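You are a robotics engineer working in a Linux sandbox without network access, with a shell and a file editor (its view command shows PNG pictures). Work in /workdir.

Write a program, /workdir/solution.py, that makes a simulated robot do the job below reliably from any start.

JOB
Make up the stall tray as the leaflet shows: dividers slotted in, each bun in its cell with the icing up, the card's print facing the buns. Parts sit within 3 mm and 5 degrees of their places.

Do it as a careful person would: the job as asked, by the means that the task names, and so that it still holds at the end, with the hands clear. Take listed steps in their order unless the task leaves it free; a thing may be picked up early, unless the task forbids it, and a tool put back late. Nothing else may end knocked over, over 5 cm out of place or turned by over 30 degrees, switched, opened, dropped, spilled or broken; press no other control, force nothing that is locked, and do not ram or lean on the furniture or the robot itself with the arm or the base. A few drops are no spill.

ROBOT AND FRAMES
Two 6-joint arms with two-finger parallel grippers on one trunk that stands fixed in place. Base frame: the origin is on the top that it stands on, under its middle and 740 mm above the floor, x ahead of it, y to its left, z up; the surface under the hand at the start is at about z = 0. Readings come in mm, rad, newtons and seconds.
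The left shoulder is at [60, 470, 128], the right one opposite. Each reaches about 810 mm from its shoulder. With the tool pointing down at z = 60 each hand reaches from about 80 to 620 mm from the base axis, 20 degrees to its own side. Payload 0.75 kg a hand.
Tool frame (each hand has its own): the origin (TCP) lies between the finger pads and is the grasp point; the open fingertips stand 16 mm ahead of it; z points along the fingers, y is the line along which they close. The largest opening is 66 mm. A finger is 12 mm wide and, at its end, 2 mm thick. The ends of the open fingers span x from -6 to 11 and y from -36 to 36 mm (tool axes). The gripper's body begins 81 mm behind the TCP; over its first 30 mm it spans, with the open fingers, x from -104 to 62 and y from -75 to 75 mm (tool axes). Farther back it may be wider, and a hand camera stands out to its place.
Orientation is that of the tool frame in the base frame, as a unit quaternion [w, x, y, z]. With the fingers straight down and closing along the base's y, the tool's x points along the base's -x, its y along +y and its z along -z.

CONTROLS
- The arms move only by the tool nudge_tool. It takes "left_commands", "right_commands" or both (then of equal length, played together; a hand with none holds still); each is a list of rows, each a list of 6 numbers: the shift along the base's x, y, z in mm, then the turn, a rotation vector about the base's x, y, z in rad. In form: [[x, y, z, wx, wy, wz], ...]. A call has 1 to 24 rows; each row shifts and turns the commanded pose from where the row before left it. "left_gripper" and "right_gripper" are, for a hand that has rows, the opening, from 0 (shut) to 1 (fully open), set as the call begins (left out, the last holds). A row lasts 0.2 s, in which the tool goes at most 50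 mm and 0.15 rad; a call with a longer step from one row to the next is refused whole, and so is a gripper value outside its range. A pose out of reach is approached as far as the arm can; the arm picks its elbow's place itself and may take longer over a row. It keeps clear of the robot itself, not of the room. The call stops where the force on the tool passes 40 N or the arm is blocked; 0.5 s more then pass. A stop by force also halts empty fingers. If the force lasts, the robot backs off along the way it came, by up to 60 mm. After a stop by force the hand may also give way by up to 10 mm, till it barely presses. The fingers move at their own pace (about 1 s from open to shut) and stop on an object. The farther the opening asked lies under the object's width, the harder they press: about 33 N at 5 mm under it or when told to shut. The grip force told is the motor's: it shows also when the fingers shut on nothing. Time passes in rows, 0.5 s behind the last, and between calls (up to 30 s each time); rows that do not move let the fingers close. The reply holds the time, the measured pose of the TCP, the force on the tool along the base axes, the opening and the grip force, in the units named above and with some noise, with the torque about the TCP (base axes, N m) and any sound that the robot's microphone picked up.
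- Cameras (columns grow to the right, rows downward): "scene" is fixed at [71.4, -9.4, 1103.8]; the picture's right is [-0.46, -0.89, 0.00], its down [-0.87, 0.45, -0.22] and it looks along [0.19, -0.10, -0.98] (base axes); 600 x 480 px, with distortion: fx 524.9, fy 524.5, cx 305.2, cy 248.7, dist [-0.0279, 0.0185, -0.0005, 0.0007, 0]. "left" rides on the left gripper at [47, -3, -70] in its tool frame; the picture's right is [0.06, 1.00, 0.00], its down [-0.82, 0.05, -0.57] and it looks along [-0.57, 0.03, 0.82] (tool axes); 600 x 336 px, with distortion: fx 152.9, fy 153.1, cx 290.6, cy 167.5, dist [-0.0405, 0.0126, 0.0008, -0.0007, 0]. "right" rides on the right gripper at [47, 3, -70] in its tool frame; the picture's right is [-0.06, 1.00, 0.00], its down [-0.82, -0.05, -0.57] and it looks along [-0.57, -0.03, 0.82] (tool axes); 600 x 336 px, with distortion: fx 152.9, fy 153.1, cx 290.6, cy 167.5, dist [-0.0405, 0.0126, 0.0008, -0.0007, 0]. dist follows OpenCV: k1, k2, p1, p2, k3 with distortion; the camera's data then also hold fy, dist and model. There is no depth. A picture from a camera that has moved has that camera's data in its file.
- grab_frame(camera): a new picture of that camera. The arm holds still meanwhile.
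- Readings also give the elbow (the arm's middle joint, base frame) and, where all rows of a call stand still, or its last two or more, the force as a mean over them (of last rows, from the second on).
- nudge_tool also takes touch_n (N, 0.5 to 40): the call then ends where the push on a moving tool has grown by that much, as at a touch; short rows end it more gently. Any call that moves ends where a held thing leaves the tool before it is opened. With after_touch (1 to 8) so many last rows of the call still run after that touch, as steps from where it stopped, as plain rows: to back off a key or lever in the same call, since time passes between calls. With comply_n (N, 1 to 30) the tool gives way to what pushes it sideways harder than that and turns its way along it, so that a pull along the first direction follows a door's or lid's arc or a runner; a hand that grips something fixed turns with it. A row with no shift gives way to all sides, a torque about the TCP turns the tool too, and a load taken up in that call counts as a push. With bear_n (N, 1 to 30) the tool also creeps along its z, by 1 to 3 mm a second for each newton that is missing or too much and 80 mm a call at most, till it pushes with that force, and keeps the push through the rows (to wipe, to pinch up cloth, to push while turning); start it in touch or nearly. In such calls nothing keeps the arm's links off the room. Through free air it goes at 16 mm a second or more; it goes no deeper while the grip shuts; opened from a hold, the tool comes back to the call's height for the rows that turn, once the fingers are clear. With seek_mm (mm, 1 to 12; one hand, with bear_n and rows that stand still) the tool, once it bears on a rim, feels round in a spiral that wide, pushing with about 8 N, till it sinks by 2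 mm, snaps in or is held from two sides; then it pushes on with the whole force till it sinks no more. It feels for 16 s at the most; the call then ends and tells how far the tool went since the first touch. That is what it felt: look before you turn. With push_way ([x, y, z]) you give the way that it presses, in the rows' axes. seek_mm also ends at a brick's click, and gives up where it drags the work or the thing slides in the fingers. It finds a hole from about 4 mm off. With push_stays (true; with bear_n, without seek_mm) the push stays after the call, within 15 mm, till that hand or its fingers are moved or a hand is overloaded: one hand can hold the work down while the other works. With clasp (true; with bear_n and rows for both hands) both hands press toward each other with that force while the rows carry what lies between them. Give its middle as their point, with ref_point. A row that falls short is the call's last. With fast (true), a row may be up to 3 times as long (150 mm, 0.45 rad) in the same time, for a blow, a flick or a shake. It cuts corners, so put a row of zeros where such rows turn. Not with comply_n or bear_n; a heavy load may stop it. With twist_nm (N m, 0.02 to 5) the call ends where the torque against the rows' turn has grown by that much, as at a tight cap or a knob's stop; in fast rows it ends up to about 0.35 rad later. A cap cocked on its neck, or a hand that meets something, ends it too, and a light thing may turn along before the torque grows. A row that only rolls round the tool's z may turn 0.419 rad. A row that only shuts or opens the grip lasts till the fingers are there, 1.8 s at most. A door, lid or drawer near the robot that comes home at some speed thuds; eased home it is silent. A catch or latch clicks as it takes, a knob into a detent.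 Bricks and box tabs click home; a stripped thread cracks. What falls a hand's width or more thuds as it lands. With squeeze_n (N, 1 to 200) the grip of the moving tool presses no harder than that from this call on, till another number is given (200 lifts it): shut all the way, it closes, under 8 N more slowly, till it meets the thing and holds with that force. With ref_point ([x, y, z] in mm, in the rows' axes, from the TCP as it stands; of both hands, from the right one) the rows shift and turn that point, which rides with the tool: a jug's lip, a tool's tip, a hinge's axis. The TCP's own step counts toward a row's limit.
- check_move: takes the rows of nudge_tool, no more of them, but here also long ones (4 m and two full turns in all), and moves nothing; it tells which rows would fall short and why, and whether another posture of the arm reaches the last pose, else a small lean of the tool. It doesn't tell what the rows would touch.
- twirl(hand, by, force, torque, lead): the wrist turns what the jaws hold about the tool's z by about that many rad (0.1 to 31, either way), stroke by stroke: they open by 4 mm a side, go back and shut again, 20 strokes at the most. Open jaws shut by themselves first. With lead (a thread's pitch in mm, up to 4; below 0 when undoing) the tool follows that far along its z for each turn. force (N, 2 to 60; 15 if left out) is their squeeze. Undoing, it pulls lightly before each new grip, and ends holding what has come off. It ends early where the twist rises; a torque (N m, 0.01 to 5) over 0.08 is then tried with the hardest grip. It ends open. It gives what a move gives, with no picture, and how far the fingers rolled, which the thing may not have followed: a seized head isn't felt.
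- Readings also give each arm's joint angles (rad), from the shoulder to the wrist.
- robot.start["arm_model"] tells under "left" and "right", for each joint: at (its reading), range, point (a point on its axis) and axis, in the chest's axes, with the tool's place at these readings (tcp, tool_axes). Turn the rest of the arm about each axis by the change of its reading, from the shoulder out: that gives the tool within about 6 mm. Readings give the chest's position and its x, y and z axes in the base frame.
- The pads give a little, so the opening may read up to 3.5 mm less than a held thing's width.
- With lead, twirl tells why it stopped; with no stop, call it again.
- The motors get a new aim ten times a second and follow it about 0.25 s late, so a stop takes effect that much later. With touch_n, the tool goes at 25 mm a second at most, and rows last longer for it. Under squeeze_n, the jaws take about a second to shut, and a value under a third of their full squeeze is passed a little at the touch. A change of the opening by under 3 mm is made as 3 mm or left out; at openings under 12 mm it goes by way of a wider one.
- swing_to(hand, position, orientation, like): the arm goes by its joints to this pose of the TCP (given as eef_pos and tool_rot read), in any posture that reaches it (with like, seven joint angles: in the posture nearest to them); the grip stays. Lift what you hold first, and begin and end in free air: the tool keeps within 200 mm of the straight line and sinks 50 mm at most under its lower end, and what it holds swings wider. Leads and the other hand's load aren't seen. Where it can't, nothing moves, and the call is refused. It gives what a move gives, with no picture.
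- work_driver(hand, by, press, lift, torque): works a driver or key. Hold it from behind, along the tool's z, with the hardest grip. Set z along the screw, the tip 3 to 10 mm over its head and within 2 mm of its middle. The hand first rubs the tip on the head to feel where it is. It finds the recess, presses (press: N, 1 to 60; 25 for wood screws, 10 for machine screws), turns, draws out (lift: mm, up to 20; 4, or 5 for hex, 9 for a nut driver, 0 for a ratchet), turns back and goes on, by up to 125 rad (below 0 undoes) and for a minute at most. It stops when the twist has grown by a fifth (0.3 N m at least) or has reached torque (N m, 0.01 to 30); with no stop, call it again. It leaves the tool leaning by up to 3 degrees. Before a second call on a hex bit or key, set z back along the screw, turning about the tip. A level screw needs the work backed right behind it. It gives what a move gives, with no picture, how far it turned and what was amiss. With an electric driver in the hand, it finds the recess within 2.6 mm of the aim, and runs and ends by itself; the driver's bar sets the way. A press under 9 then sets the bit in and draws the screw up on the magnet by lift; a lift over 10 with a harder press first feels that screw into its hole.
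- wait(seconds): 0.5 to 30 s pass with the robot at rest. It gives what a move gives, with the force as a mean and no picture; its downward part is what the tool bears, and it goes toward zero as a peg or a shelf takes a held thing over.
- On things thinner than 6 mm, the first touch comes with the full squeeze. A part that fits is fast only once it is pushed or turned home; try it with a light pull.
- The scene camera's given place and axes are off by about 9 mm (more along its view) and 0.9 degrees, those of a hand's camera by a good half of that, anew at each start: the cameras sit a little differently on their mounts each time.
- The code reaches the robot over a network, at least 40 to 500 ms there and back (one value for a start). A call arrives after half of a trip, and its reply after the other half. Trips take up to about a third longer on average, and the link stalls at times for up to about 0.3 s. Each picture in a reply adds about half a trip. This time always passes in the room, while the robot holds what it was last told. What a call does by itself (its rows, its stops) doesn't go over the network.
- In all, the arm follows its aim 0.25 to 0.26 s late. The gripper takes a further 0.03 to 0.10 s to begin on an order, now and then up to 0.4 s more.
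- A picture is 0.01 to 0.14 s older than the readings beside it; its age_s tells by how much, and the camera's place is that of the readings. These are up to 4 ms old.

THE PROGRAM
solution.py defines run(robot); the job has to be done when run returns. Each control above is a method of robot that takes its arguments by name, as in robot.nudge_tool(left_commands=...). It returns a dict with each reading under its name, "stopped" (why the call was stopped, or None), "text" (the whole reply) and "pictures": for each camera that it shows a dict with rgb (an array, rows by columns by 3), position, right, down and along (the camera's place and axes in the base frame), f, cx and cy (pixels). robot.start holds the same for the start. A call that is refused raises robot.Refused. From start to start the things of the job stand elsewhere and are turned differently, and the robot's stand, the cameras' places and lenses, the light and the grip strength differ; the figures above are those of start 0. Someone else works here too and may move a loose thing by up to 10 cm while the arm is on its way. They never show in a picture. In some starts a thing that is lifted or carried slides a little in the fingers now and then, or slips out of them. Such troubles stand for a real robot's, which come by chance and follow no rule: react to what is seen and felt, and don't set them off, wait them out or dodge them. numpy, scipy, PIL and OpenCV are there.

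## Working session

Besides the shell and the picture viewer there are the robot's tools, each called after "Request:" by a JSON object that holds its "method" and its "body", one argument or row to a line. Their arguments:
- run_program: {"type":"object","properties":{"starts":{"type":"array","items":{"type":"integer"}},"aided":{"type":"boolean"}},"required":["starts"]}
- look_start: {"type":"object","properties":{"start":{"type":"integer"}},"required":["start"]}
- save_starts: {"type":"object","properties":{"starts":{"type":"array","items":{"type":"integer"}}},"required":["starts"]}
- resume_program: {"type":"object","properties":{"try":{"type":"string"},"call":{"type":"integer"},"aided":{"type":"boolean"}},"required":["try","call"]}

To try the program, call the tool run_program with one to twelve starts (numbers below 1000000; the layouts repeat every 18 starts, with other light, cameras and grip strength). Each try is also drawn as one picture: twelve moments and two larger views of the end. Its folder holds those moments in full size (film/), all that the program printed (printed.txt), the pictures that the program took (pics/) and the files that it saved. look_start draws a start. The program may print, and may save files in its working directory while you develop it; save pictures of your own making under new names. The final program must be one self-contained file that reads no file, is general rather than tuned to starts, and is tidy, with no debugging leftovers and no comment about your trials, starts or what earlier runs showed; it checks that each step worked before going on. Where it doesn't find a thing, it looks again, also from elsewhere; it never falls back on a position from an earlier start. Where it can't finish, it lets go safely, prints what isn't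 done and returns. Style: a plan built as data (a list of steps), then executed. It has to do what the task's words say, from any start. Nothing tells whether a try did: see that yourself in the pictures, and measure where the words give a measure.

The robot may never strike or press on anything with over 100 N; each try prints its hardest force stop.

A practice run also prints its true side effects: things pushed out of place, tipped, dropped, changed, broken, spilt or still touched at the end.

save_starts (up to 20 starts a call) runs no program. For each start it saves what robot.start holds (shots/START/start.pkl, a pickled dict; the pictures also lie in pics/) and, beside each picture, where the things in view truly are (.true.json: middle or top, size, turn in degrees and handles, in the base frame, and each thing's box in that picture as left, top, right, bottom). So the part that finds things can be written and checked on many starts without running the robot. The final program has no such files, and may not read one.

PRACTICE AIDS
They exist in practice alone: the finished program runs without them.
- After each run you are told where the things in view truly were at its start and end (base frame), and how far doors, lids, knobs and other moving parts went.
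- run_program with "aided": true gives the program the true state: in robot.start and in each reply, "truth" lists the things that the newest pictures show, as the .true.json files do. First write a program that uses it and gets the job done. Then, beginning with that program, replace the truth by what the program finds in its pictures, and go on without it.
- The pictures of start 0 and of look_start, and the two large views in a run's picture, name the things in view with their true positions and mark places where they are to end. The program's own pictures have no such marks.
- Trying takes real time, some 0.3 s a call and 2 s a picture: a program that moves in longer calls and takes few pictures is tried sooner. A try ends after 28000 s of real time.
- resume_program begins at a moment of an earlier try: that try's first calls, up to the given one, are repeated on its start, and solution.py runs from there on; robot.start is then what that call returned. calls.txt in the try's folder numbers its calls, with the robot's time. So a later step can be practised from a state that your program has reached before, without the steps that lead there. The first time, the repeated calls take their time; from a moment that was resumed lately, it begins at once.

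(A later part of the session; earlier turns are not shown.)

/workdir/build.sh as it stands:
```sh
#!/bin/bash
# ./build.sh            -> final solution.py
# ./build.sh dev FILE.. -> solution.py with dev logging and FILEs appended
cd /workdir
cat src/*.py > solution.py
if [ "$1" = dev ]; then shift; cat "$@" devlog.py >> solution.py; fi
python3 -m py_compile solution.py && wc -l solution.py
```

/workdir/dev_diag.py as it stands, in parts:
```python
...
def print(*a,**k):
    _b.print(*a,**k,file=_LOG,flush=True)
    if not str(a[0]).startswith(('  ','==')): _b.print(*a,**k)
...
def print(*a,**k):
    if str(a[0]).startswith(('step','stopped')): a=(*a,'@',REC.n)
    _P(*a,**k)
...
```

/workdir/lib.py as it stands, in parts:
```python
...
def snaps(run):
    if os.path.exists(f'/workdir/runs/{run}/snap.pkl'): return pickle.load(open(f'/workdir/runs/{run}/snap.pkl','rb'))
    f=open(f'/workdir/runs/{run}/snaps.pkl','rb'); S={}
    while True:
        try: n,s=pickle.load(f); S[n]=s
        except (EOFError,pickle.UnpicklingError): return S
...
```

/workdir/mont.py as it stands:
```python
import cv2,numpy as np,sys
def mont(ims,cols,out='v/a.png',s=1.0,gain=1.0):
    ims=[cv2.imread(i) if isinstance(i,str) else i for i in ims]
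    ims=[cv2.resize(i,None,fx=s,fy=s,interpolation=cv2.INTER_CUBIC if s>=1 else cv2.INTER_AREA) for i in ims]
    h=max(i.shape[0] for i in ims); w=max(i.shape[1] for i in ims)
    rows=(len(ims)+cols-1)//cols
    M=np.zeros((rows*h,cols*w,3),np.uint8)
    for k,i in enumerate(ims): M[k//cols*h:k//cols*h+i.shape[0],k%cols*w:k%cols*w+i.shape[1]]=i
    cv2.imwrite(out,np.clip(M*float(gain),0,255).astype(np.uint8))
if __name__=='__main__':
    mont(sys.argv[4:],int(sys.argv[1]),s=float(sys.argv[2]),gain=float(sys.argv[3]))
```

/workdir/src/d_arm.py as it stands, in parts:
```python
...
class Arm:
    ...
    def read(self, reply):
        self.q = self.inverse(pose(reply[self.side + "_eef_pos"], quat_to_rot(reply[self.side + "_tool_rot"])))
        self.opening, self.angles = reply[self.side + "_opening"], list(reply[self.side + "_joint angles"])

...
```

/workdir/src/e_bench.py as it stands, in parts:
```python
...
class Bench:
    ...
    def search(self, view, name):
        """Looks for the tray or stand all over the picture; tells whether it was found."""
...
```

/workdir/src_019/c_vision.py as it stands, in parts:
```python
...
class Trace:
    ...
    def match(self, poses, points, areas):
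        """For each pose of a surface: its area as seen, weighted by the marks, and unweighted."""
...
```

```bash
cd /workdir && cat lib.py dev_diag.py devlog.py show.py t81.py; ls runs/022_start43; cat runs/022_start43/printed.txt; python3 t81.py 022_start43 120 165
```

```text
import os; os.environ["OMP_NUM_THREADS"]=os.environ["OPENBLAS_NUM_THREADS"]="1"
import glob,pickle,json,time,sys
for f in sorted(glob.glob('/workdir/src/*.py')): exec(compile(open(f).read(),f,'exec'))
from mont import mont
np.set_printoptions(precision=2,suppress=True,linewidth=190)
def start(i): return pickle.load(open(f'/workdir/shots/{i}/start.pkl','rb'))
def truth(i): return json.load(open(f'/workdir/shots/{i}/pics/000_scene.true.json'))['things']
class Dummy:
    def __init__(s,st): s.start=st
def draw(view,fits,s=2,gain=1.3,mask=True):
    im=np.clip(view.image[...,::-1]*gain,0,255)
    if mask: im[view.free==0]=im[view.free==0]*.7+[50,0,0]
    im=cv2.resize(im.astype(np.uint8),None,fx=s,fy=s,interpolation=cv2.INTER_CUBIC)
    for f in fits:
        if len(f.points)==0: continue
        uv=(view.project(apply(f.T,f.points))+.5)*s-.5
        for p,w in zip(uv,f.found): cv2.circle(im,(int(p[0]*8),int(p[1]*8)),6,(0,int(255*w),int(255*(1-w))),-1,cv2.LINE_AA,3)
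    return im
def load(run):
    d=sorted(glob.glob(f'/workdir/runs/{run}'))[-1]; f=open(d+'/log.pkl','rb'); L=[]
    while True:
        try: m,k,r=pickle.load(f)
        except (EOFError,pickle.UnpicklingError): return L
        for p in r['pictures'].values(): p['rgb']=cv2.imdecode(np.frombuffer(p['rgb'],np.uint8),1)
        L.append((m,k,r))
class Replay:
    def __init__(s,L): s.L=L; s.start=L[0][2]; s.i=0; s.Refused=type('Refused',(Exception,),{})
    def __getattr__(s,m):
        def call(**k):
            s.i+=1
            if s.i>=len(s.L): raise SystemExit('log ended')
            if s.L[s.i][0]!=m: raise SystemExit(f'diverged at {s.i}: {m} vs {s.L[s.i][0]}')
            return s.L[s.i][2]
        return call
def views(L,b):
    """steps through a log, keeping the bench's arms up"""
    for n,(m,k,r) in enumerate(L):
        if 'time' in r:
            for a in b.arms.values(): a.read(r)
        if m=='grab_frame':
            b.robot=type('R',(),{'grab_frame':staticmethod(lambda camera:r)}); yield n,b.look(k['camera'])
def restore(L,S,n,cls=None):
    """a worker in the state it had at picture n, and that picture"""
    b=(cls or Worker)(Dummy(L[0][2])); s=S[n]; b.belief.x,b.belief.P,b.found,b.leaflets=s['x'].copy(),s['P'].copy(),set(s['found']),list(s['leaflets'])
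    for k,a in b.arms.items(): a.q,a.opening,a.mount=s['arms'][k]
    for p,(_,on,at,doubt) in zip(b.parts,s['parts']): p.on,p.at,p.gripped_at=on,at,doubt
    for p,(home,slid) in zip(b.parts,s.get('more',())): p.home,p.slid=home,slid
    if 'charted' in s:
        b.charted=np.unpackbits(s['charted'])[:b.charted.size].reshape(b.charted.shape)>0
        b.to_clutter=ndimage.distance_transform_edt(~ndimage.binary_opening(~b.charted,np.ones((5,5))))*TopView.STEP
    v=View(s['cam'],L[n][2]['pictures'][s['cam']]); b.mask(v); return b,v
def snaps(run):
    if os.path.exists(f'/workdir/runs/{run}/snap.pkl'): return pickle.load(open(f'/workdir/runs/{run}/snap.pkl','rb'))
    f=open(f'/workdir/runs/{run}/snaps.pkl','rb'); S={}
    while True:
        try: n,s=pickle.load(f); S[n]=s
        except (EOFError,pickle.UnpicklingError): return S
cv2.setNumThreads(1)
def bunset(f):
    C=pickle.load(open(f,'rb'))
    for c in C:
        v=View(c['cam'],dict(c['pic'],rgb=cv2.imdecode(c['pic']['rgb'],1))); v.free=np.unpackbits(c['free']).reshape(v.free.shape); c['v']=v
        c['others']=[(globals()[s],T) for s,T in c['others']]
    return C


# ======== dev diagnostics (truth is only printed, never used)
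def _things():
    t=getattr(REC,'truth',None)
    if isinstance(t,dict): t=t.get('things',t)
    return t or []
def _true_tray():
    for t in _things():
        if 'tray' in t['name']: return flat(*t['centre'][:2],0,t['yaw']*DEG)@flat(0,-8)
def _true_rel(name,near):
    Tt=_true_tray()
    c=[(apply(inv(Tt),t['centre']),t) for t in _things() if name in t['name'] and 'stand' not in t['name']] if Tt is not None else []
    return min(c,key=lambda c:np.linalg.norm(c[0]-near)) if c else (None,None)
def _mid(part): return part.shape.bounds.mean(0)
def _wrap(cls,name,after):
    f=getattr(cls,name)
    def g(self,*a,**k):
        r=f(self,*a,**k); after(self,r,*a,**k); return r
    setattr(cls,name,g)
def _seen(self,tray,view,name):
    for part in self.on(view.camera) if name=='tray' else ():
        T=inv(tray)@self.where(part); p=apply(T,_mid(part)); q,t=_true_rel(part.name,p)
        print('     %d seen %s'%(REC.n,p),'tilt %.1f'%np.degrees(np.arccos(min(T[2,2],1))),'' if q is None else 'true-seen %s tilt %s'%((q-p).round(1),t.get('tilt')),getattr(part,'_d',np.zeros(0)).round(1))
_wrap(Bench,'see',_seen)
_sw=PlateSetter.sway
def _sway(s,arm,part,goal,stage,size,lead):
    a=s.stance(part,goal); _sw(s,arm,part,goal,stage,size,lead); print('    ',REC.n,'stage',STAGES.index(stage),a.round(1),'->',s.stance(part,goal).round(1))
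PlateSetter.sway=_sway
_wrap(PlateFinder,'track',lambda s,r,view,part,doubt:setattr(part,'_d',untwist(inv(part.gripped_at)@part.at)[[0,2,4]]*[1,1,57]))
_wrap(Strip,'slide',lambda s,r,pad,g:print('    ',REC.n,'slide',r[0]*[1,1,57]) if len(g)>1 else 0)
_wrap(PlateFinder,'gauge',lambda s,r,v,p:print('    ',REC.n,'gauge %.1f'%r))
_wrap(Mover,'settle',lambda s,r,arm,T,p,slack:print('    ',REC.n,'settle',(apply(s.frame(arm.side),p)-apply(T,p)).round(1)) if slack[0]<1 else 0)
import sys as _sys, pickle as _pk
_SNAP=open('snaps.pkl','wb')
def _snap(s,v,camera):
    _pk.dump((REC.n,dict(x=s.belief.x,P=s.belief.P,found=s.found,leaflets=s.leaflets,arms={k:(a.q,a.opening,a.mount) for k,a in s.arms.items()},
        parts=[(p.name,p.on,p.at,p.gripped_at) for p in s.parts],more=[(p.home,p.slid) for p in s.parts],charted=np.packbits(s.charted),cam=camera,caller=_sys._getframe(2).f_code.co_name,truth=_things())),_SNAP); _SNAP.flush()
_wrap(Bench,'look',_snap)
def _spot(s,T,view,part,near,doubt):
    if T is None: print('    ',REC.n,'spot',part.name,None); return
    if part.on in s.arms:
        if doubt[2]>1: print('    ',REC.n,'bun slid',gap(T,near)[:3])
        return
    print('    ',REC.n,'spot',part.name,part.on,gap(T,near)[:3])
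_wrap(BunHandler,'spot_bun',_spot)
_wrap(PlateFinder,'spot_plate',lambda s,r,view,part,near,doubt:print('    ',REC.n,'spot',part.name,part.on,'%.2f'%r[0],untwist(inv(near)@r[1])*[1,1,1,57,57,57]))
_ft=follow_traces
def follow_traces(traces,shape,near,reach,dice):
    T,sh=_ft(traces,shape,near,reach,dice); m=apply(T,shape.bounds.mean(0))
    print('    ',REC.n,'traced',m,'yaw %.0f pitch %.0f tilt %.0f'%(yaw_of(T)/DEG,np.degrees(np.arcsin(T[2,0])),np.degrees(np.arccos(T[2,2]))),np.round(sh,2),
      [(t['centre'],t['yaw'],t['tilt']) for t in _things() if 'divider' in t['name'] and 'stand' not in t['name'] and np.linalg.norm(t['centre']-m)<30]); return T,sh
def _chk(s,r,arm,part,place):
    q,t=_true_rel(part.name,place[:3,3]); print('    ',REC.n,'check',gap(part.at,place)[:3],'true',None if q is None else q-place[:3,3])
_wrap(BunHandler,'set_in_cell',_chk)
_wrap(BunHandler,'check_bun',lambda s,r,part,place:(print('    recheck',r),_chk(s,r,0,part,place)))
_wrap(BunHandler,'take_bun',lambda s,r,arm,part,G,T:print('    ',REC.n,'took',arm.side,'open',arm.opening,'at',part.at[:3,3],'F',REC.last[arm.side+'_gripper_force']))
_wrap(PlateHandler,'take_plate',lambda s,r,arm,part,G:print('    ',REC.n,'took',arm.side,'open',arm.opening,'slip',untwist(G@part.at)*[1,1,1,57,57,57]))
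_wrap(Worker,'choose',lambda s,r,n:print('== step',n+1,r.name,r.on,'t',REC.t,'call',REC.n))
_wrap(Worker,'take_stock',lambda s,r,part:print('  ==',REC.n,'stock',part.name,part.on,s.where(part)[:3,3]))
_wrap(Mover,'get_bearings',lambda s,r:print('  lost after survey',[p.name for p in s.on('lost')],'leaflets',len(s.leaflets),'card yaw',round(yaw_of(s.parts[1].at),1)))
def _judge(s,r):
    if not _things(): return
    REC.grab_frame(camera='scene'); o=[]; ok=True
    for _,name,place in PLAN:
        m=apply(place,(LONG if 'long' in name else SHORT if 'short' in name else CARD).bounds.mean(0)) if 'bun' not in name else place[:3,3]
        q,t=_true_rel(name,m)
        if q is None: o.append(name[:2]+'?'); continue
        e=np.linalg.norm(q-m); ok&=e<3 and t.get('tilt',0)<5; o.append('%s%.1f'%(name[:2],e)+('/%s'%t['tilt'] if t.get('tilt') else ''))
    print('JUDGE',ok,*o)
_wrap(Worker,'finish',_judge)
import builtins as _b
_LOG=open('diag.txt','w')
def print(*a,**k):
    _b.print(*a,**k,file=_LOG,flush=True)
    if not str(a[0]).startswith(('  ','==')): _b.print(*a,**k)
_P=print
def print(*a,**k):
    if str(a[0]).startswith(('step','stopped')): a=(*a,'@',REC.n)
    _P(*a,**k)
def _desc(G): return '%s%+d/%+d'%('+' if G[0,0]<0 else '-',apply(G,TIP)[0],round(np.degrees(np.arcsin(G[2,0]))*-1))
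_wrap(PlateSetter,'plan_plate',lambda s,r,part,seats:print('    ',REC.n,'plan',r[0].side,_desc(r[1]),r[5] and _desc(r[5][0]),r[2].side,_desc(r[3])))
_wrap(PlateHandler,'regrip',lambda s,r,arm,part,G:print('    ',REC.n,'regrip',arm.side,'at',s.where(part)[:2,3],'open',arm.opening,'slip',untwist(G@part.at)*[1,1,1,57,57,57]))
_wrap(PlateHandler,'stand_up',lambda s,r,arm,part,T:print('    ',REC.n,'stood',gap(part.at,T)*[1,1,1,57,57,57],'tip z',apply(s.frame(arm.side),TIP)[2]))


# ======== dev logging
import pickle as _pickle, time as _time, traceback as _tb
np.set_printoptions(precision=2, suppress=True, linewidth=190)
class _Rec:
    def __init__(s, robot):
        s.r = robot; s.start = robot.start; s.Refused = robot.Refused; s.log = []; s.n = 0; s.t = 0; s.last = robot.start
        s.f = open('log.pkl', 'wb'); s.put('start', {}, robot.start)
    def put(s, m, k, r):
        r = dict(r); r['pictures'] = {c: dict(p, rgb=cv2.imencode('.png', p['rgb'])[1].tobytes()) for c, p in r.get('pictures', {}).items()}
        _pickle.dump((m, k, r), s.f); s.f.flush()
    def __getattr__(s, m):
        def call(**k):
            r = getattr(s.r, m)(**k); s.n += 1; s.t = r.get('time', s.t); s.put(m, k, r)
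            if 'time' in r: s.last = r
            if 'truth' in r: s.truth = r['truth']
            if r.get('stopped') or 'sound' in r.get('text', '') or 'heard' in r.get('text', ''):
                print('  !! call', s.n, r.get('stopped'), [l for l in r['text'].split('\n') if not l.startswith(('left_', 'right_', 'chest', 'time'))])
            return r
        return call
_run = run
REC = None
def run(robot):
    global REC
    REC = _Rec(robot); t = _time.time()
    try: _run(REC)
    finally: print('calls', REC.n, 'robot time', REC.t, 'real', round(_time.time() - t), 'cpu', round(_time.process_time()))
"""show.py run:n,n [u0 u1 v0 v1 scale cols]: pictures with the kit drawn as believed just before"""
from lib import *
ims=[]; A=[a for a in sys.argv[1:] if ':' in a]; o=[int(a) for a in sys.argv[1:] if ':' not in a] or [0,600,0,336,1,2]
for a in A:
    run,ns=a.split(':'); L=load(run); S=snaps(run)
    for n in map(int,ns.split(',')):
        b,v=restore(L,S,n); s=o[4]; im=draw(v,[],s,1.4,False); back=inv(b.belief.eye(v))
        B=[(sh,back@T) for sh,T in b.bodies()]
        for k,(sh,T) in enumerate(B):
            if T[2,3]<0 or (isinstance(sh,Dome) and T[2,3]<40): continue
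            P=sh.outline(v,T,B[:k]+B[k+1:])[0]
            for p in (v.project(apply(T,P))+.5)*s-.5: cv2.circle(im,(int(p[0]*8),int(p[1]*8)),4 if s<3 else 7,(255,255,0),-1,cv2.LINE_AA,3)
        im=im[s*o[2]:s*o[3],s*o[0]:s*o[1]].copy(); cv2.putText(im,str(n),(3,15),0,.5,(0,255,255)); ims.append(im)
mont(ims,o[5])
import pickle,sys,glob,numpy as np
np.set_printoptions(precision=0,suppress=True)
run,a,b=sys.argv[1],int(sys.argv[2]),int(sys.argv[3])
f=open(f'/workdir/runs/{run}/log.pkl','rb'); n=-1
while n<b:
    m,k,r=pickle.load(f); n+=1
    if n<a: continue
    s='left' if 'left_commands' in k or k.get('hand')=='left' or k.get('camera')=='left' else 'right'
    t=r.get('truth'); t=t.get('things',t) if isinstance(t,dict) else t
    if 'time' in r and s+'_eef_pos' in r: p=np.array(r[s+'_eef_pos']); print(n,m[:5],s[0],len(k.get(s+'_commands',[])),{x[-7:]:round(v,2) for x,v in k.items() if 'grip' in x or 'squ' in x},p,r[s+'_opening'],r[s+'_gripper_force'],(r['stopped'] or '')[:18],end=' ')
    else: print(n,m[:5],k.get('camera'),end=' ')
    print([(x['name'][:4],x['centre'],x['tilt']) for x in t or [] if 'bun' in x['name'] and (x['centre'][2]>27 or x['tilt'])] if m=='grab_frame' else '')
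calls.txt
diag.txt
film
film.png
log.pkl
pics
printed.txt
snaps.pkl
solution.py
step 5: the card does not sit in its slots @ 142
step 7: the left arm was stopped: stopped in row 5 (left hand): the held thing left the tool; the commanded pose is now the measured one @ 211
step 7: the left arm was stopped: stopped in row 1 (left hand): the held thing left the tool; the commanded pose is now the measured one @ 225
step 7: the left arm was stopped: stopped in row 5 (left hand): the held thing left the tool; the commanded pose is now the measured one @ 243
step 7: the left arm was stopped: stopped in row 4 (left hand): the held thing left the tool; the commanded pose is now the measured one @ 261
step 7: the left arm was stopped: stopped in row 3 (left hand): the held thing left the tool; the commanded pose is now the measured one @ 276
step 8: the right arm was stopped: stopped in row 3 (right hand): the held thing left the tool; the commanded pose is now the measured one @ 317
step 8: the right arm was stopped: stopped in row 4 (right hand): the held thing left the tool; the commanded pose is now the measured one @ 337
step 8: the pandan bun or its neighbour has been moved @ 346
step 8: the right arm was stopped: stopped in row 6 (right hand): the held thing left the tool; the commanded pose is now the measured one @ 360
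step 8: the right arm was stopped: stopped in row 3 (right hand): the held thing left the tool; the commanded pose is now the measured one @ 378
step 8: the right arm was stopped: stopped in row 5 (right hand): the held thing left the tool; the commanded pose is now the measured one @ 396
step 8: the right arm was stopped: stopped in row 1 (right hand): the held thing left the tool; the commanded pose is now the measured one @ 409
stopped: step 8 did not work @ 409
JUDGE False lo0.7 sh0.8 sh0.7 sh0.5 ca0.8 st0.8 va0.3 pa403.9 ch176.4 pa454.0 ch323.5 st161.4 va161.2
not done: pandan bun (step 8), chocolate bun (step 9), pandan bun (step 10), chocolate bun (step 11), strawberry bun (step 12), vanilla bun (step 13)
calls 414 robot time 967.4 real 1198 cpu 149
120 grab_ left []
121 nudge l 13 {} [432. 356.  69.] 21.2 0.0  
122 nudge l 1 {'gripper': 0.0, 'ueeze_n': 200} [432. 356.  69.] 1.8 33.4  
123 nudge l 13 {} [431. 357. 105.] 1.8 33.2  
124 nudge l 9 {} [432. 357. 145.] 1.8 33.1  
125 nudge l 19 {} [488.  78. 137.] 1.8 33.0  
126 grab_ left []
127 nudge l 10 {} [487.  86. 116.] 1.8 33.0  
128 grab_ left []
129 nudge l 9 {} [489.  87.  99.] 1.8 33.4  
130 grab_ left []
131 nudge l 8 {} [489.  86.  98.] 1.8 33.2  
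132 nudge l 19 {} [489.  87.  90.] 1.8 32.9  
133 grab_ left []
134 nudge l 14 {} [489.  86.  92.] 1.8 33.5  
135 nudge l 14 {} [487.  84.  85.] 1.8 32.8  
136 grab_ left []
137 nudge l 23 {} [488.  82.  71.] 1.8 32.1  
138 grab_ left []
139 nudge l 1 {'gripper': 0.21} [488.  82.  71.] 13.8 0.1  
140 nudge l 9 {} [486.  84. 111.] 13.8 0.2  
141 nudge l 8 {'gripper': np.float64(0.33)} [439.  85. 134.] 21.8 0.2  
142 grab_ left []
143 nudge l 13 {} [440.  93. 163.] 21.8 0.1  
144 nudge l 8 {} [438.  94. 161.] 21.8 0.1  
145 nudge l 19 {} [249. 468. 291.] 21.8 0.0  
146 nudge r 8 {} [ 247. -472.  290.] 66.0 0.1  
147 grab_ scene []
148 nudge l 19 {'gripper': np.float64(0.33)} [487.  86. 141.] 21.8 0.1  
149 grab_ left []
150 nudge l 9 {} [486.  84. 105.] 21.8 0.1  
151 grab_ left []
152 nudge l 12 {} [486.  85.  71.] 21.8 0.1  
153 nudge l 1 {'gripper': 0.0, 'ueeze_n': 200} [487.  85.  71.] 1.8 33.2  
154 nudge l 13 {} [487.  84. 108.] 1.8 33.2  
155 nudge l 8 {} [486.  85. 135.] 1.8 33.2  
156 nudge l 15 {} [148. -38. 141.] 1.8 33.4  
157 nudge l 10 {} [148. -40.  94.] 1.8 33.2  
158 nudge l 14 {} [140.  13.  73.] 1.8 32.9  
159 nudge l 1 {'gripper': 0.12} [140.  13.  73.] 7.6 0.0  
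160 nudge l 8 {} [140.  12.  64.] 7.6 0.1  
161 nudge l 1 {'gripper': 0.0, 'ueeze_n': 200} [140.  12.  64.] 1.8 33.0  
162 grab_ left []
163 nudge l 13 {} [139.  14.  97.] 1.8 32.9  
164 nudge l 10 {} [139.  14. 145.] 1.8 33.6  
165 nudge l 15 {} [486.  83. 133.] 1.8 33.0  
```

```bash
cd /workdir && cat runs/022_start43/diag.txt | head -150
```

```text
  lost after survey [] leaflets 1 card yaw 0.0
== step 1 long divider stand t 32.1 call 11
     11 plan left ++40/+0 None left ++40/+0
     13 spot long divider stand 0.65 [-0.36  0.05  0.    0.1   0.    0.  ]
     15 spot long divider stand 0.67 [-0.24 -0.06  0.13 -0.19 -0.01 -0.03]
     18 took left open 4.0 slip [ 0.38  0.   -0.48  0.   -0.03 -0.  ]
     21 slide [0.65 0.2  0.2 ]
     21 seen [  0.32  -1.52 173.47] tilt 0.9 true-seen [-0.3  1.5 -0.5] tilt 1 [0.6 0.3 0.2]
     23 slide [0.45 0.8  0.  ]
     23 seen [ 0.64  1.43 67.26] tilt 2.2 true-seen [-1.6 -0.4 -0.3] tilt 2 [ 0.5  0.8 -0. ]
     25 slide [ 0.55  0.6  -0.38]
     25 seen [-0.07 -0.16 48.9 ] tilt 2.1 true-seen [-0.9  0.2  0.1] tilt 2 [ 0.6  0.3 -0.4]
     28 settle [ 0.3 -0.8  0.3]
     29 stage 0 [-3.  -0.3 -0.  26.3 41.2] -> [-2.6  0.  -0.4 15.7 31. ]
     30 slide [0.45 1.2  0.  ]
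     30 seen [ 2.02  0.18 40.97] tilt 3.4 true-seen [-1.  -0.2 -1. ] tilt 3 [ 0.5  1.2 -0. ]
     32 stage 1 [-2.7 -0.1 -0.2 15.3 32.7] -> [ 2.7 -0.4  0.5 15.  18.4]
     33 slide [ 0.35  1.2  -0.38]
     33 seen [ 0.37 -0.11 33.4 ] tilt 0.3 true-seen [-0.4  0.1 -0.4] tilt 1 [ 0.4  0.9 -0.4]
     34 stage 2 [-0.4 -0.2  0.4 15.7 17.1] -> [-0.8 -1.8 -1.4  0.4  1.4]
     35 slide [0.35 0.4  0.1 ]
     35 seen [ 1.24  0.6  17.67] tilt 0.8 true-seen [-1.2 -0.6 -0.7] tilt 0 [0.3 0.5 0.1]
     39 spot long divider lost 0.75 [ 0.1  -0.42  0.53 -0.32  0.27  0.07]
== step 2 short divider stand t 96.8 call 39
     39 plan left +-30/+10 None left +-30/+10
     41 spot short divider stand 0.60 [-1.53  0.02  0.02  0.12  0.    0.16]
     43 spot short divider stand 0.55 [ 0.17 -0.02  0.    0.04  0.   -0.13]
     46 took left open 4.0 slip [ 0.05 -0.    0.88 -0.   -0.04 -0.  ]
     49 slide [1.4 0.2 0.3]
     49 seen [-72.19   1.22 128.61] tilt 0.7 true-seen [ 0.2 -1.2 -0.6] tilt 0 [1.3 0.  0.3]
     51 slide [ 1.05 -0.4  -0.1 ]
     51 seen [-72.76  -0.19  68.54] tilt 5.7 true-seen [-0.2 -0.8  0.5] tilt 6 [ 1.1 -0.3 -0.1]
     53 slide [ 0.95 -0.6   0.3 ]
     53 seen [-72.85   0.2   49.93] tilt 5.0 true-seen [-0.1 -0.2  0.1] tilt 5 [ 0.9 -0.8  0.3]
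     54 settle [ 0.1 -0.8 -0.3]
     55 stage 0 [-2.3 -0.8 -1.  25.7 40.1] -> [-2.3 -0.2  0.4 14.9 29.9]
     56 slide [0.95 0.   0.1 ]
     56 seen [-72.65   1.01  39.86] tilt 6.1 true-seen [-0.3 -0.   0.1] tilt 6 [ 0.9 -0.1  0.1]
     58 stage 1 [-2.2  0.2  1.1 15.1 30.8] -> [ 1.3  0.9  0.4 13.4 16.3]
     59 slide [0.8 0.  0.1]
     59 seen [-71.63  -0.74  32.02] tilt 1.2 true-seen [-0.4 -0.3 -0. ] tilt 1 [ 0.8 -0.1  0.1]
     60 stage 2 [ 0.5 -0.3 -0.4 13.5 16.6] -> [-0.8 -0.6 -1.1  0.4  0.9]
     61 slide [-0.2   1.53  2.13]
     61 seen [-71.7   -0.53  17.79] tilt 1.9 true-seen [-0.3  0.5 -0.8] tilt 0 [-0.7  0.4  2.1]
     65 spot short divider lost 0.66 [ 0.47  0.05  0.56 -0.18  0.29 -0.25]
== step 3 short divider stand t 162.4 call 65
     65 plan left +-30/+10 None left +-30/+10
     67 spot short divider stand 0.78 [0.54 0.14 0.   0.18 0.01 0.18]
     69 spot short divider stand 0.63 [-0.32 -0.04  0.01  0.02  0.   -0.03]
     72 took left open 4.0 slip [-1.03  0.    0.09  0.   -0.02 -0.  ]
     75 slide [ 0.3 -0.2  0.1]
     75 seen [ -0.05   0.32 129.24] tilt 0.3 true-seen [ 0.1 -0.3 -0.2] tilt 0 [ 0.3 -0.3  0.1]
     77 slide [0.1 0.  0.2]
     77 seen [-0.05  0.5  68.33] tilt 5.0 true-seen [-0.9 -0.5  0.7] tilt 5 [ 0.1 -0.1  0.2]
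     79 slide [0.1 1.6 0. ]
     79 seen [-0.15  0.36 50.92] tilt 5.7 true-seen [-0.8 -0.4 -1.9] tilt 6 [ 0.1  1.6 -0. ]
     79 settle [-0.7  0.4  0.6]
     80 stage 0 [-1.5  0.4 -0.1 26.6 41.4] -> [-1.9 -0.7 -0.8 13.8 29.1]
     81 slide [-2.45  0.2  -0.2 ]
     81 seen [ 0.28 -2.01 36.85] tilt 6.2 true-seen [-0.3  2.   0.1] tilt 6 [-2.4  0.3 -0.2]
     83 stage 1 [ 0.8 -0.7 -0.  12.  27.9] -> [ 2.3 -0.3 -0.7 13.3 16.6]
     84 slide [-2.75  0.2  -0.2 ]
     84 seen [-0.03 -2.87 32.12] tilt 1.4 true-seen [ 0.   1.9 -0.1] tilt 1 [-2.7  0.3 -0.2]
     85 stage 2 [ 2.6  0.3 -0.3 13.4 16.9] -> [ 0.4 -1.1 -1.6 -0.3  0.3]
     86 slide [-1.3   1.87  2.34]
     86 seen [ 0.59 -0.36 17.43] tilt 2.3 true-seen [ 0.4  1.4 -0.4] tilt 0 [-1.9  0.6  2.3]
     90 spot short divider lost 0.63 [ 0.15 -0.07  2.08 -0.08  0.65 -0.14]
== step 4 short divider stand t 230.6 call 90
     90 plan left +-30/+10 None left +-30/+10
     92 spot short divider stand 0.59 [0.4  0.05 0.02 0.05 0.01 0.12]
     94 spot short divider stand 0.71 [-0.04 -0.03  0.01  0.03  0.01 -0.05]
     97 took left open 4.0 slip [ 0.52 -0.    0.19 -0.   -0.13  0.  ]
     100 slide [0.35 0.4  0.3 ]
     100 seen [ 71.78  -1.6  128.05] tilt 0.4 true-seen [ 1.2 -0.4 -0.1] tilt 0 [0.3 0.2 0.3]
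     102 slide [ 0.4  0.  -0.1]
     102 seen [72.03  0.88 66.19] tilt 5.7 true-seen [-0.  -0.9  0.8] tilt 6 [ 0.4  0.1 -0.1]
     104 slide [0.2 0.  0. ]
     104 seen [69.92  0.74 49.04] tilt 5.2 true-seen [ 0.1 -0.7 -0. ] tilt 5 [0.2 0.  0. ]
     105 settle [ 0.6  0.2 -0.7]
     106 stage 0 [-2.8  0.2  0.7 25.3 39.4] -> [-1.7  0.4  0.8 14.1 28.8]
     107 slide [0.3 0.  0. ]
     107 seen [71.2   0.64 38.3 ] tilt 5.8 true-seen [ 0.8 -0.6  0.7] tilt 6 [0.3 0.  0. ]
     109 stage 1 [-1.7  0.5  1.  13.9 28.8] -> [ 0.7  0.2  0.7 13.6 16.4]
     110 slide [-2.85  0.4  -0.48]
     110 seen [72.09 -3.32 32.79] tilt 1.7 true-seen [-0.1  2.3 -0.8] tilt 1 [-2.7  0.7 -0.5]
     111 stage 2 [ 3.  -0.2  0.1 13.6 17.9] -> [-0.9 -0.5 -0.6 -0.1  0.5]
     112 slide [0. 0. 0.]
     112 seen [71.92  0.7  16.56] tilt 0.6 true-seen [0.1 0.3 0.4] tilt 0 [0. 0. 0.]
     116 spot short divider lost 0.62 [ 0.86  0.14  0.46 -0.13  0.07 -0.12]
== step 5 card stand t 297.4 call 116
     116 plan left +-14/+10 None left +-14/+10
     118 spot card stand 0.77 [ 0.26 -0.32  0.03 -0.22 -0.   -0.21]
     120 spot card stand 0.71 [-0.07 -0.15  0.1  -0.09 -0.   -0.04]
     123 took left open 1.8 slip [-1.32 -0.   -0.19 -0.    0.11 -0.  ]
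     126 slide [-0.5  0.2 -0.1]
     126 seen [  0.24  82.63 107.95] tilt 0.4 true-seen [-0.2  0.4 -1. ] tilt 0 [-0.4  0.2 -0.1]
     128 slide [-0.7  0.6 -0.3]
     128 seen [-4.46 81.49 89.23] tilt 10.1 true-seen [ 0.5  0.5 -1.2] tilt 10 [-0.4  0.7 -0.3]
     130 slide [-0.9  0.8 -0.2]
     130 seen [-5.14 83.34 71.99] tilt 9.9 true-seen [ 0.1  0.7 -1. ] tilt 10 [-0.7  0.8 -0.2]
     131 settle [-0.2  0.5 -2.4]
     132 stage 0 [-1.7 -0.2 -0.  23.7 37.6] -> [-2.2  0.5  0.3 16.3 31.5]
     133 slide [0.75 0.2  0.  ]
     133 seen [-3.25 83.81 63.62] tilt 10.7 true-seen [-0.8  0.2 -0.6] tilt 11 [ 0.7  0.2 -0. ]
     135 stage 1 [-3.3  0.6 -0.1 15.8 30.7] -> [ 2.6 -2.1 -2.4 13.8 16.9]
     136 slide [-0.4  0.2 -0.1]
     136 seen [-2.84 82.97 56.53] tilt 2.4 true-seen [ 1.2  0.1 -0.5] tilt 2 [-0.3  0.2 -0.1]
     137 stage 2 [ 1.4 -0.4 -0.3 13.9 17.2] -> [0.8 0.2 0.3 0.7 1.4]
     138 slide [ 0.85 -0.2   0.1 ]
     138 seen [ 0.17 84.18 41.48] tilt 0.3 true-seen [-0.9 -1.2 -0.5] tilt 1 [ 0.8 -0.2  0.1]
     142 spot card lost 0.80 [-0.06  0.05  4.57 -0.21 -1.07 -0.13]
step 5: the card does not sit in its slots @ 142
  == 147 stock card tray [489.7   72.37  10.57]
     147 plan left +-14/+10 None left +-14/+10
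     149 spot card tray 0.72 [ 0.85  0.1   0.09 -0.51  0.   -0.16]
     151 spot card tray 0.69 [-1.14 -0.25  0.09 -0.34 -0.02  0.2 ]
     154 took left open 1.8 slip [ 0.47  0.    3.83  0.   -0.22  0.  ]
     159 stood [-0.61  0.35  0.    0.27  0.03 -0.05] tip z 57.10323104160588
     162 gauge 0.4
     163 regrip left at [143.78   1.34] open 1.8 slip [-0.46  0.   -0.01  0.    0.01 -0.  ]
     166 slide [-0.6   1.53 -0.4 ]
     166 seen [ -1.59  83.56 105.81] tilt 0.6 true-seen [ 0.9  1.5 -0.8] tilt 1 [-0.2  1.6 -0.4]
     168 slide [-0.2  0.6 -0.1]
     168 seen [-4.79 82.39 86.56] tilt 9.4 true-seen [0.1 0.7 0.4] tilt 10 [-0.1  0.6 -0.1]
     170 slide [-0.75  1.53 -0.2 ]
     170 seen [-4.77 82.64 73.67] tilt 10.3 true-seen [ 1.1  0.4 -0.7] tilt 11 [-0.6  1.6 -0.2]
     174 settle [-0.1 -0.1 -1. ]
     175 stage 0 [-2.3 -0.1 -0.2 25.  39. ] -> [-1.5 -0.8 -0.5 12.3 27. ]
     176 slide [ 2.4   0.73 -0.3 ]
     176 seen [-2.01 83.24 60.11] tilt 10.8 true-seen [-2.7 -0.1 -1.1] tilt 11 [ 2.7  0.8 -0.3]
     178 stage 1 [-4.6  0.4 -1.  12.2 27.2] -> [ 2.5 -2.6 -2.6  9.6 12.4]
     179 slide [ 0.2   1.13 -0.6 ]
     179 seen [-1.52 83.45 52.27] tilt 2.3 true-seen [ 1.1 -0.4 -0.3] tilt 2 [ 0.8  1.3 -0.6]
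     180 stage 2 [ 0.1  0.1  0.1  9.7 12.9] -> [ 1.4 -0.   0.4  0.6  0.4]
     181 slide [ 0.2   1.33 -0.58]
     181 seen [-0.36 84.62 41.76] tilt 0.2 true-seen [ 0.  -0.6 -0.8] tilt 1 [ 0.8  1.5 -0.6]
     185 spot card lost 0.74 [-0.43  0.04  2.71  0.02 -0.59  0.01]
== step 6 strawberry bun table t 450.4 call 185
     187 spot strawberry bun table [-0.   -0.06  0.03]
     189 spot strawberry bun table [-0.04  0.06  0.13]
     193 took left open 50.2 at [ 2.74 -0.06  7.26] F 2.1
     195 seen [-108.74   35.14   81.36] tilt 0.1 true-seen [0.6 0.7 0.6] tilt 0 []
     197 seen [-110.65   35.96   35.84] tilt 0.3 true-seen [ 0.6 -0.1  0.2] tilt 0 []
     198 settle [-0.2  0.8 -0.2]
     199 seen [-109.15   35.79   26.68] tilt 0.2 true-seen [0.1 0.  0.3] tilt 0 []
     200 settle [ 0.3 -0.   0.2]
     203 spot strawberry bun tray [0.72 0.55 0.03]
     203 check [-0.53  0.74  0.03] true [-0.06  0.79  0.  ]
== step 7 vanilla bun table t 482.9 call 203
     205 spot vanilla bun table [-0.01  0.06  0.1 ]
```

```bash
cd /workdir && cat > t82.py <<'E'
import glob,re,pickle,numpy as np
from lib import snaps
rows=[]
for d in sorted(glob.glob('runs/01[4-9]*')+glob.glob('runs/022*')):
    L=open(d+'/diag.txt').read().split('\n'); S=None
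    for i,l in enumerate(L):
        m=re.match(r'\s+(\d+) spot (long divider|short divider|card) lost ([\d.]+) \[(.*)\]',l)
        if m and 'seen' in L[i-1]:
            S=S or snaps(d[5:]); n=int(m[1]); v=np.array(m[4].split(),float)
            s=re.search(r'seen \[(.*?)\] tilt ([\d.]+) true-seen \[(.*?)\] tilt (\w+)',L[i-1])
            if not s: continue
            p=np.array(s[1].split(),float); e=np.array(s[3].split(),float)
            st=[x for x in L[max(i-6,0):i] if 'stage 2' in x]
            z0=41 if m[2]=='card' else 17
            rows.append((m[2][:4],d[5:],n,float(m[3]),*v[[0,1,2,4]],p[2]-z0,float(s[2]),p[2]+e[2]-z0,s[4],st[-1].split('->')[1] if st else ''))
for k in ('long','shor','card'):
    R=[r for r in rows if r[0]==k]; A=np.array([r[3:11] for r in R])
    print(k,len(R),'score,x,y,z,pitch | in-hand z, tilt, true z'); print(' mean',A.mean(0).round(2)); print(' std ',A.std(0).round(2)); print(' min ',A.min(0).round(2)); print(' max ',A.max(0).round(2))
    for r in R:
        if abs(r[6])>2.4 or r[8]>2 or r[10]>1.1: print('   ',*[round(x,2) if isinstance(x,float) else x for x in r])
E
python3 t82.py; python3 show.py 022_start43:142,185 150 450 60 336 2 2
```

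```text
long 37 score,x,y,z,pitch | in-hand z, tilt, true z
 mean [ 0.7  -0.26  0.01  0.88  0.11  0.4   0.68  0.38]
 std  [0.12 0.49 0.18 1.43 0.39 1.15 0.42 0.89]
 min  [ 0.5  -1.52 -0.42 -1.55 -0.7  -3.06  0.2  -0.05]
 max  [0.85 0.65 0.31 3.58 0.89 3.36 1.9  4.04]
    long 014_start11 36 0.52 -0.49 0.17 3.51 -0.05 0.98 0.2 -0.02 0  [-0.8 -1.  -1.2  0.3  1. ]
    long 014_start6 66 0.78 0.65 -0.23 0.84 -0.05 -1.26 1.0 2.04 2  [ 0.9  1.1  0.7 -0.8 -0.9]
    long 017_start19 88 0.68 0.52 0.22 0.15 0.0 -3.06 0.8 4.04 1  [-1.2 -0.3  1.  -4.3 -4.1]
    long 018_start26 38 0.6 -1.52 0.02 3.44 -0.45 1.09 0.4 -0.01 1  [-1.2 -1.9 -0.9  1.1  1.7]
    long 018_start27 54 0.58 0.46 0.11 2.83 0.31 2.32 1.2 1.02 0  [-1.6 -1.2 -1.   1.6  2.3]
    long 019_start45 36 0.58 -0.47 0.06 2.25 -0.18 3.36 0.6 2.96 1  [-2.1 -0.8 -0.   1.8  4.3]
    long 022_start37 42 0.78 0.19 -0.14 0.01 -0.65 2.28 1.3 -0.02 1  [0.8 0.3 1.3 1.9 0.8]
    long 022_start39 46 0.55 -0.21 0.14 3.58 -0.02 1.39 0.7 0.99 1  [-1.  -0.8 -0.6  1.5  3.7]
    long 022_start47 36 0.5 -0.56 0.06 3.33 -0.45 -0.13 0.6 -0.03 0  [ 0.  -0.5 -0.6  0.2  0.4]
shor 101 score,x,y,z,pitch | in-hand z, tilt, true z
 mean [ 0.69  0.21 -0.01  0.55 -0.03  0.24  0.84  0.28]
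 std  [0.08 0.75 0.21 1.06 0.79 1.06 0.79 1.26]
 min  [ 0.6  -1.47 -0.34 -1.58 -6.61 -3.    0.   -0.05]
 max  [ 0.87  4.91  1.61  7.99  1.16  5.55  4.1  12.05]
    shor 015_start17 210 0.62 0.29 0.07 0.04 0.75 3.06 0.3 1.96 1  [-2.4 -1.7 -2.1  3.2  3.8]
    shor 018_start28 127 0.73 4.91 1.61 7.99 -6.61 5.55 4.1 12.05 8  [2.8 1.9 1.4 9.4 6.8]
    shor 019_start42 144 0.62 -0.34 0.08 0.87 -0.37 1.57 1.6 1.97 0  [-1.5  0.5  0.9  1.5  2.3]
    shor 019_start44 147 0.68 -0.64 -0.01 0.53 0.08 2.08 1.7 0.98 1  [-0.   2.1  2.6  1.2  0.4]
    shor 019_start45 93 0.62 0.16 -0.06 0.59 0.16 2.07 1.6 1.97 1  [ 0.  -1.2 -1.4  1.6  2.2]
    shor 022_start49 65 0.87 -0.15 -0.02 -0.99 -0.24 2.51 0.1 2.01 0  [ 0.1 -0.   0.1  1.3  1.5]
card 28 score,x,y,z,pitch | in-hand z, tilt, true z
 mean [ 0.78 -0.08  0.01  1.17 -0.11  0.39  0.83  0.32]
 std  [0.04 0.57 0.12 1.43 0.36 1.2  0.81 0.66]
 min  [ 0.7  -1.15 -0.24 -3.71 -1.07 -2.15  0.1  -0.05]
 max  [0.86 1.   0.32 4.57 0.65 3.65 4.   2.03]
    card 014_start3 228 0.77 -0.08 0.07 2.78 -0.16 2.53 1.4 2.03 4  [-2.2  1.2  1.6  2.2  3.2]
    card 018_start28 276 0.76 -0.52 -0.06 1.17 -0.07 -0.97 1.3 2.03 3  [-1.1  1.7  1.6 -0.3  0.1]
    card 019_start42 232 0.86 -0.58 0.32 -3.71 -0.66 0.66 0.8 -0.04 0  [-1.2 -0.8 -0.6  0.2  0.7]
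    card 022_start37 161 0.83 -0.48 0.02 0.44 0.24 2.18 0.8 1.98 0  [-1.5  2.7  2.6  2.1  2.7]
    card 022_start38 172 0.84 0.83 -0.01 1.8 -0.47 3.65 1.5 0.95 0  [0.5 2.8 3.2 3.3 4.1]
    card 022_start43 142 0.8 -0.06 0.05 4.57 -1.07 0.48 0.3 -0.02 1  [0.8 0.2 0.3 0.7 1.4]
    card 022_start43 185 0.74 -0.43 0.04 2.71 -0.59 0.76 0.2 -0.04 1  [ 1.4 -0.   0.4  0.6  0.4]
```

View /workdir/v/a.png

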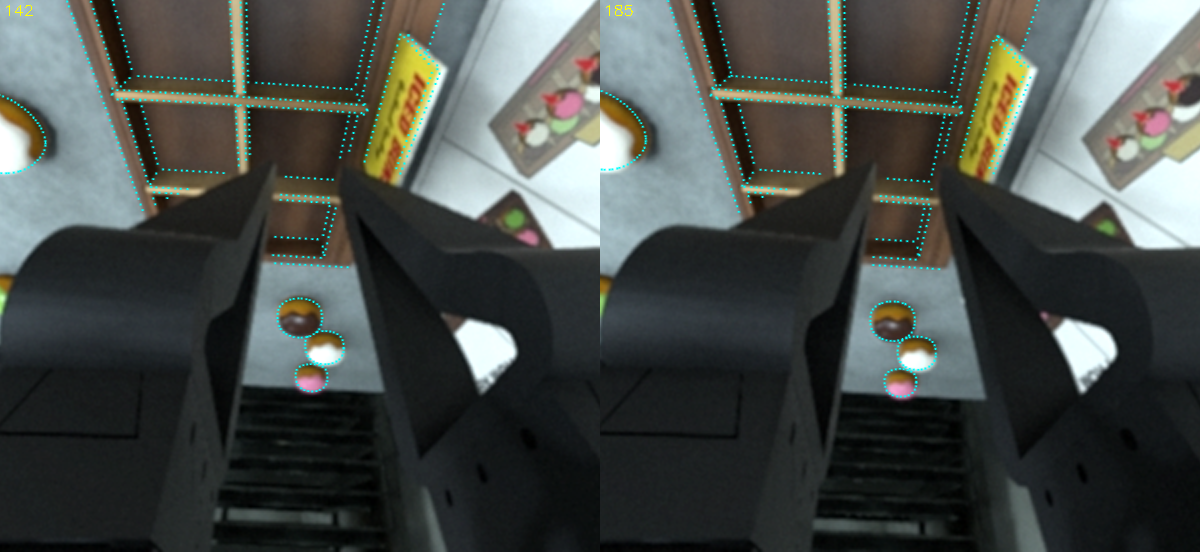

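```bash
cd /workdir && cat > t83.py <<'E'
import glob,re,pickle,numpy as np
from lib import snaps
from collections import Counter
C=Counter()
for d in sorted(glob.glob('runs/01[4-9]*')+glob.glob('runs/022*')):
    S=snaps(d[5:])
    for n,s in S.items():
        if s['caller']=='look_aslant':
            t=s['truth']; tr=[x for x in t if 'tray' in x['name']]
            if not tr or n+0 not in S: continue
            held=[p for p in s['parts'] if p[1] in('left','right')]
            if held: continue
            for x in t:
                if ('divider' in x['name'] or x['name'].endswith('card') or 'card' in x['name']) and 'stand' not in x['name'] and np.linalg.norm(np.subtract(x['centre'],tr[0]['centre'])[:2])<90:
                    z=x['centre'][2]-(41 if 'card' in x['name'] else 17); C[x['name'][:5],z,x['tilt']]+=1
                    if z>0: print(d,n,x['name'],x['centre'],x['tilt'])
print(sorted(C.items()))
E
python3 t83.py; grep -h "does not sit\|not seen in the tray" runs/01[4-9]*/printed.txt runs/022*/printed.txt
```

```text
runs/018_start28 127 short divider [398.0, -126.0, 29.0] 8
[(('long ', 0.0, 0), 166), (('short', 0.0, 0), 281), (('short', 0.0, 1), 1), (('short', 12.0, 8), 1), (('stall', 0.0, 0), 18), (('stall', 0.0, 1), 8), (('stall', 0.0, 2), 2)]
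step 3: the short divider does not sit in its slots @ 127
step 5: the card does not sit in its slots @ 142
```

```bash
cd /workdir && ./build.sh && python3 names.py; awk 'length>120' solution.py | wc -l; ./build.sh dev dev_diag.py; df -h /workdir | tail -1; du -sh runs
```

```text
2152 solution.py
unused local i _merge
unused local half surface
unused local height surface
unused local section surface
unused local beside __init__
unused local refined follow_traces
unused local inner finger_points
unused local outer finger_points
unused local when paced
unused local carriers bodies
unused local kind genexpr
unused local back others
unused local spot search
unused local name find_buns
unused local outward route
unused local hinge descent
unused local level look_across
unused local cost look_aslant
unused local lie standing_place
unused local reach standing_place
unused local here standing_place
unused local name choose
unused globals {'BUN_HOLD'}
self attrs undefined set()
unused defs set()
0
2264 solution.py
/dev/vda        252G  6.7G   75G   9% /
4.7G	runs
```

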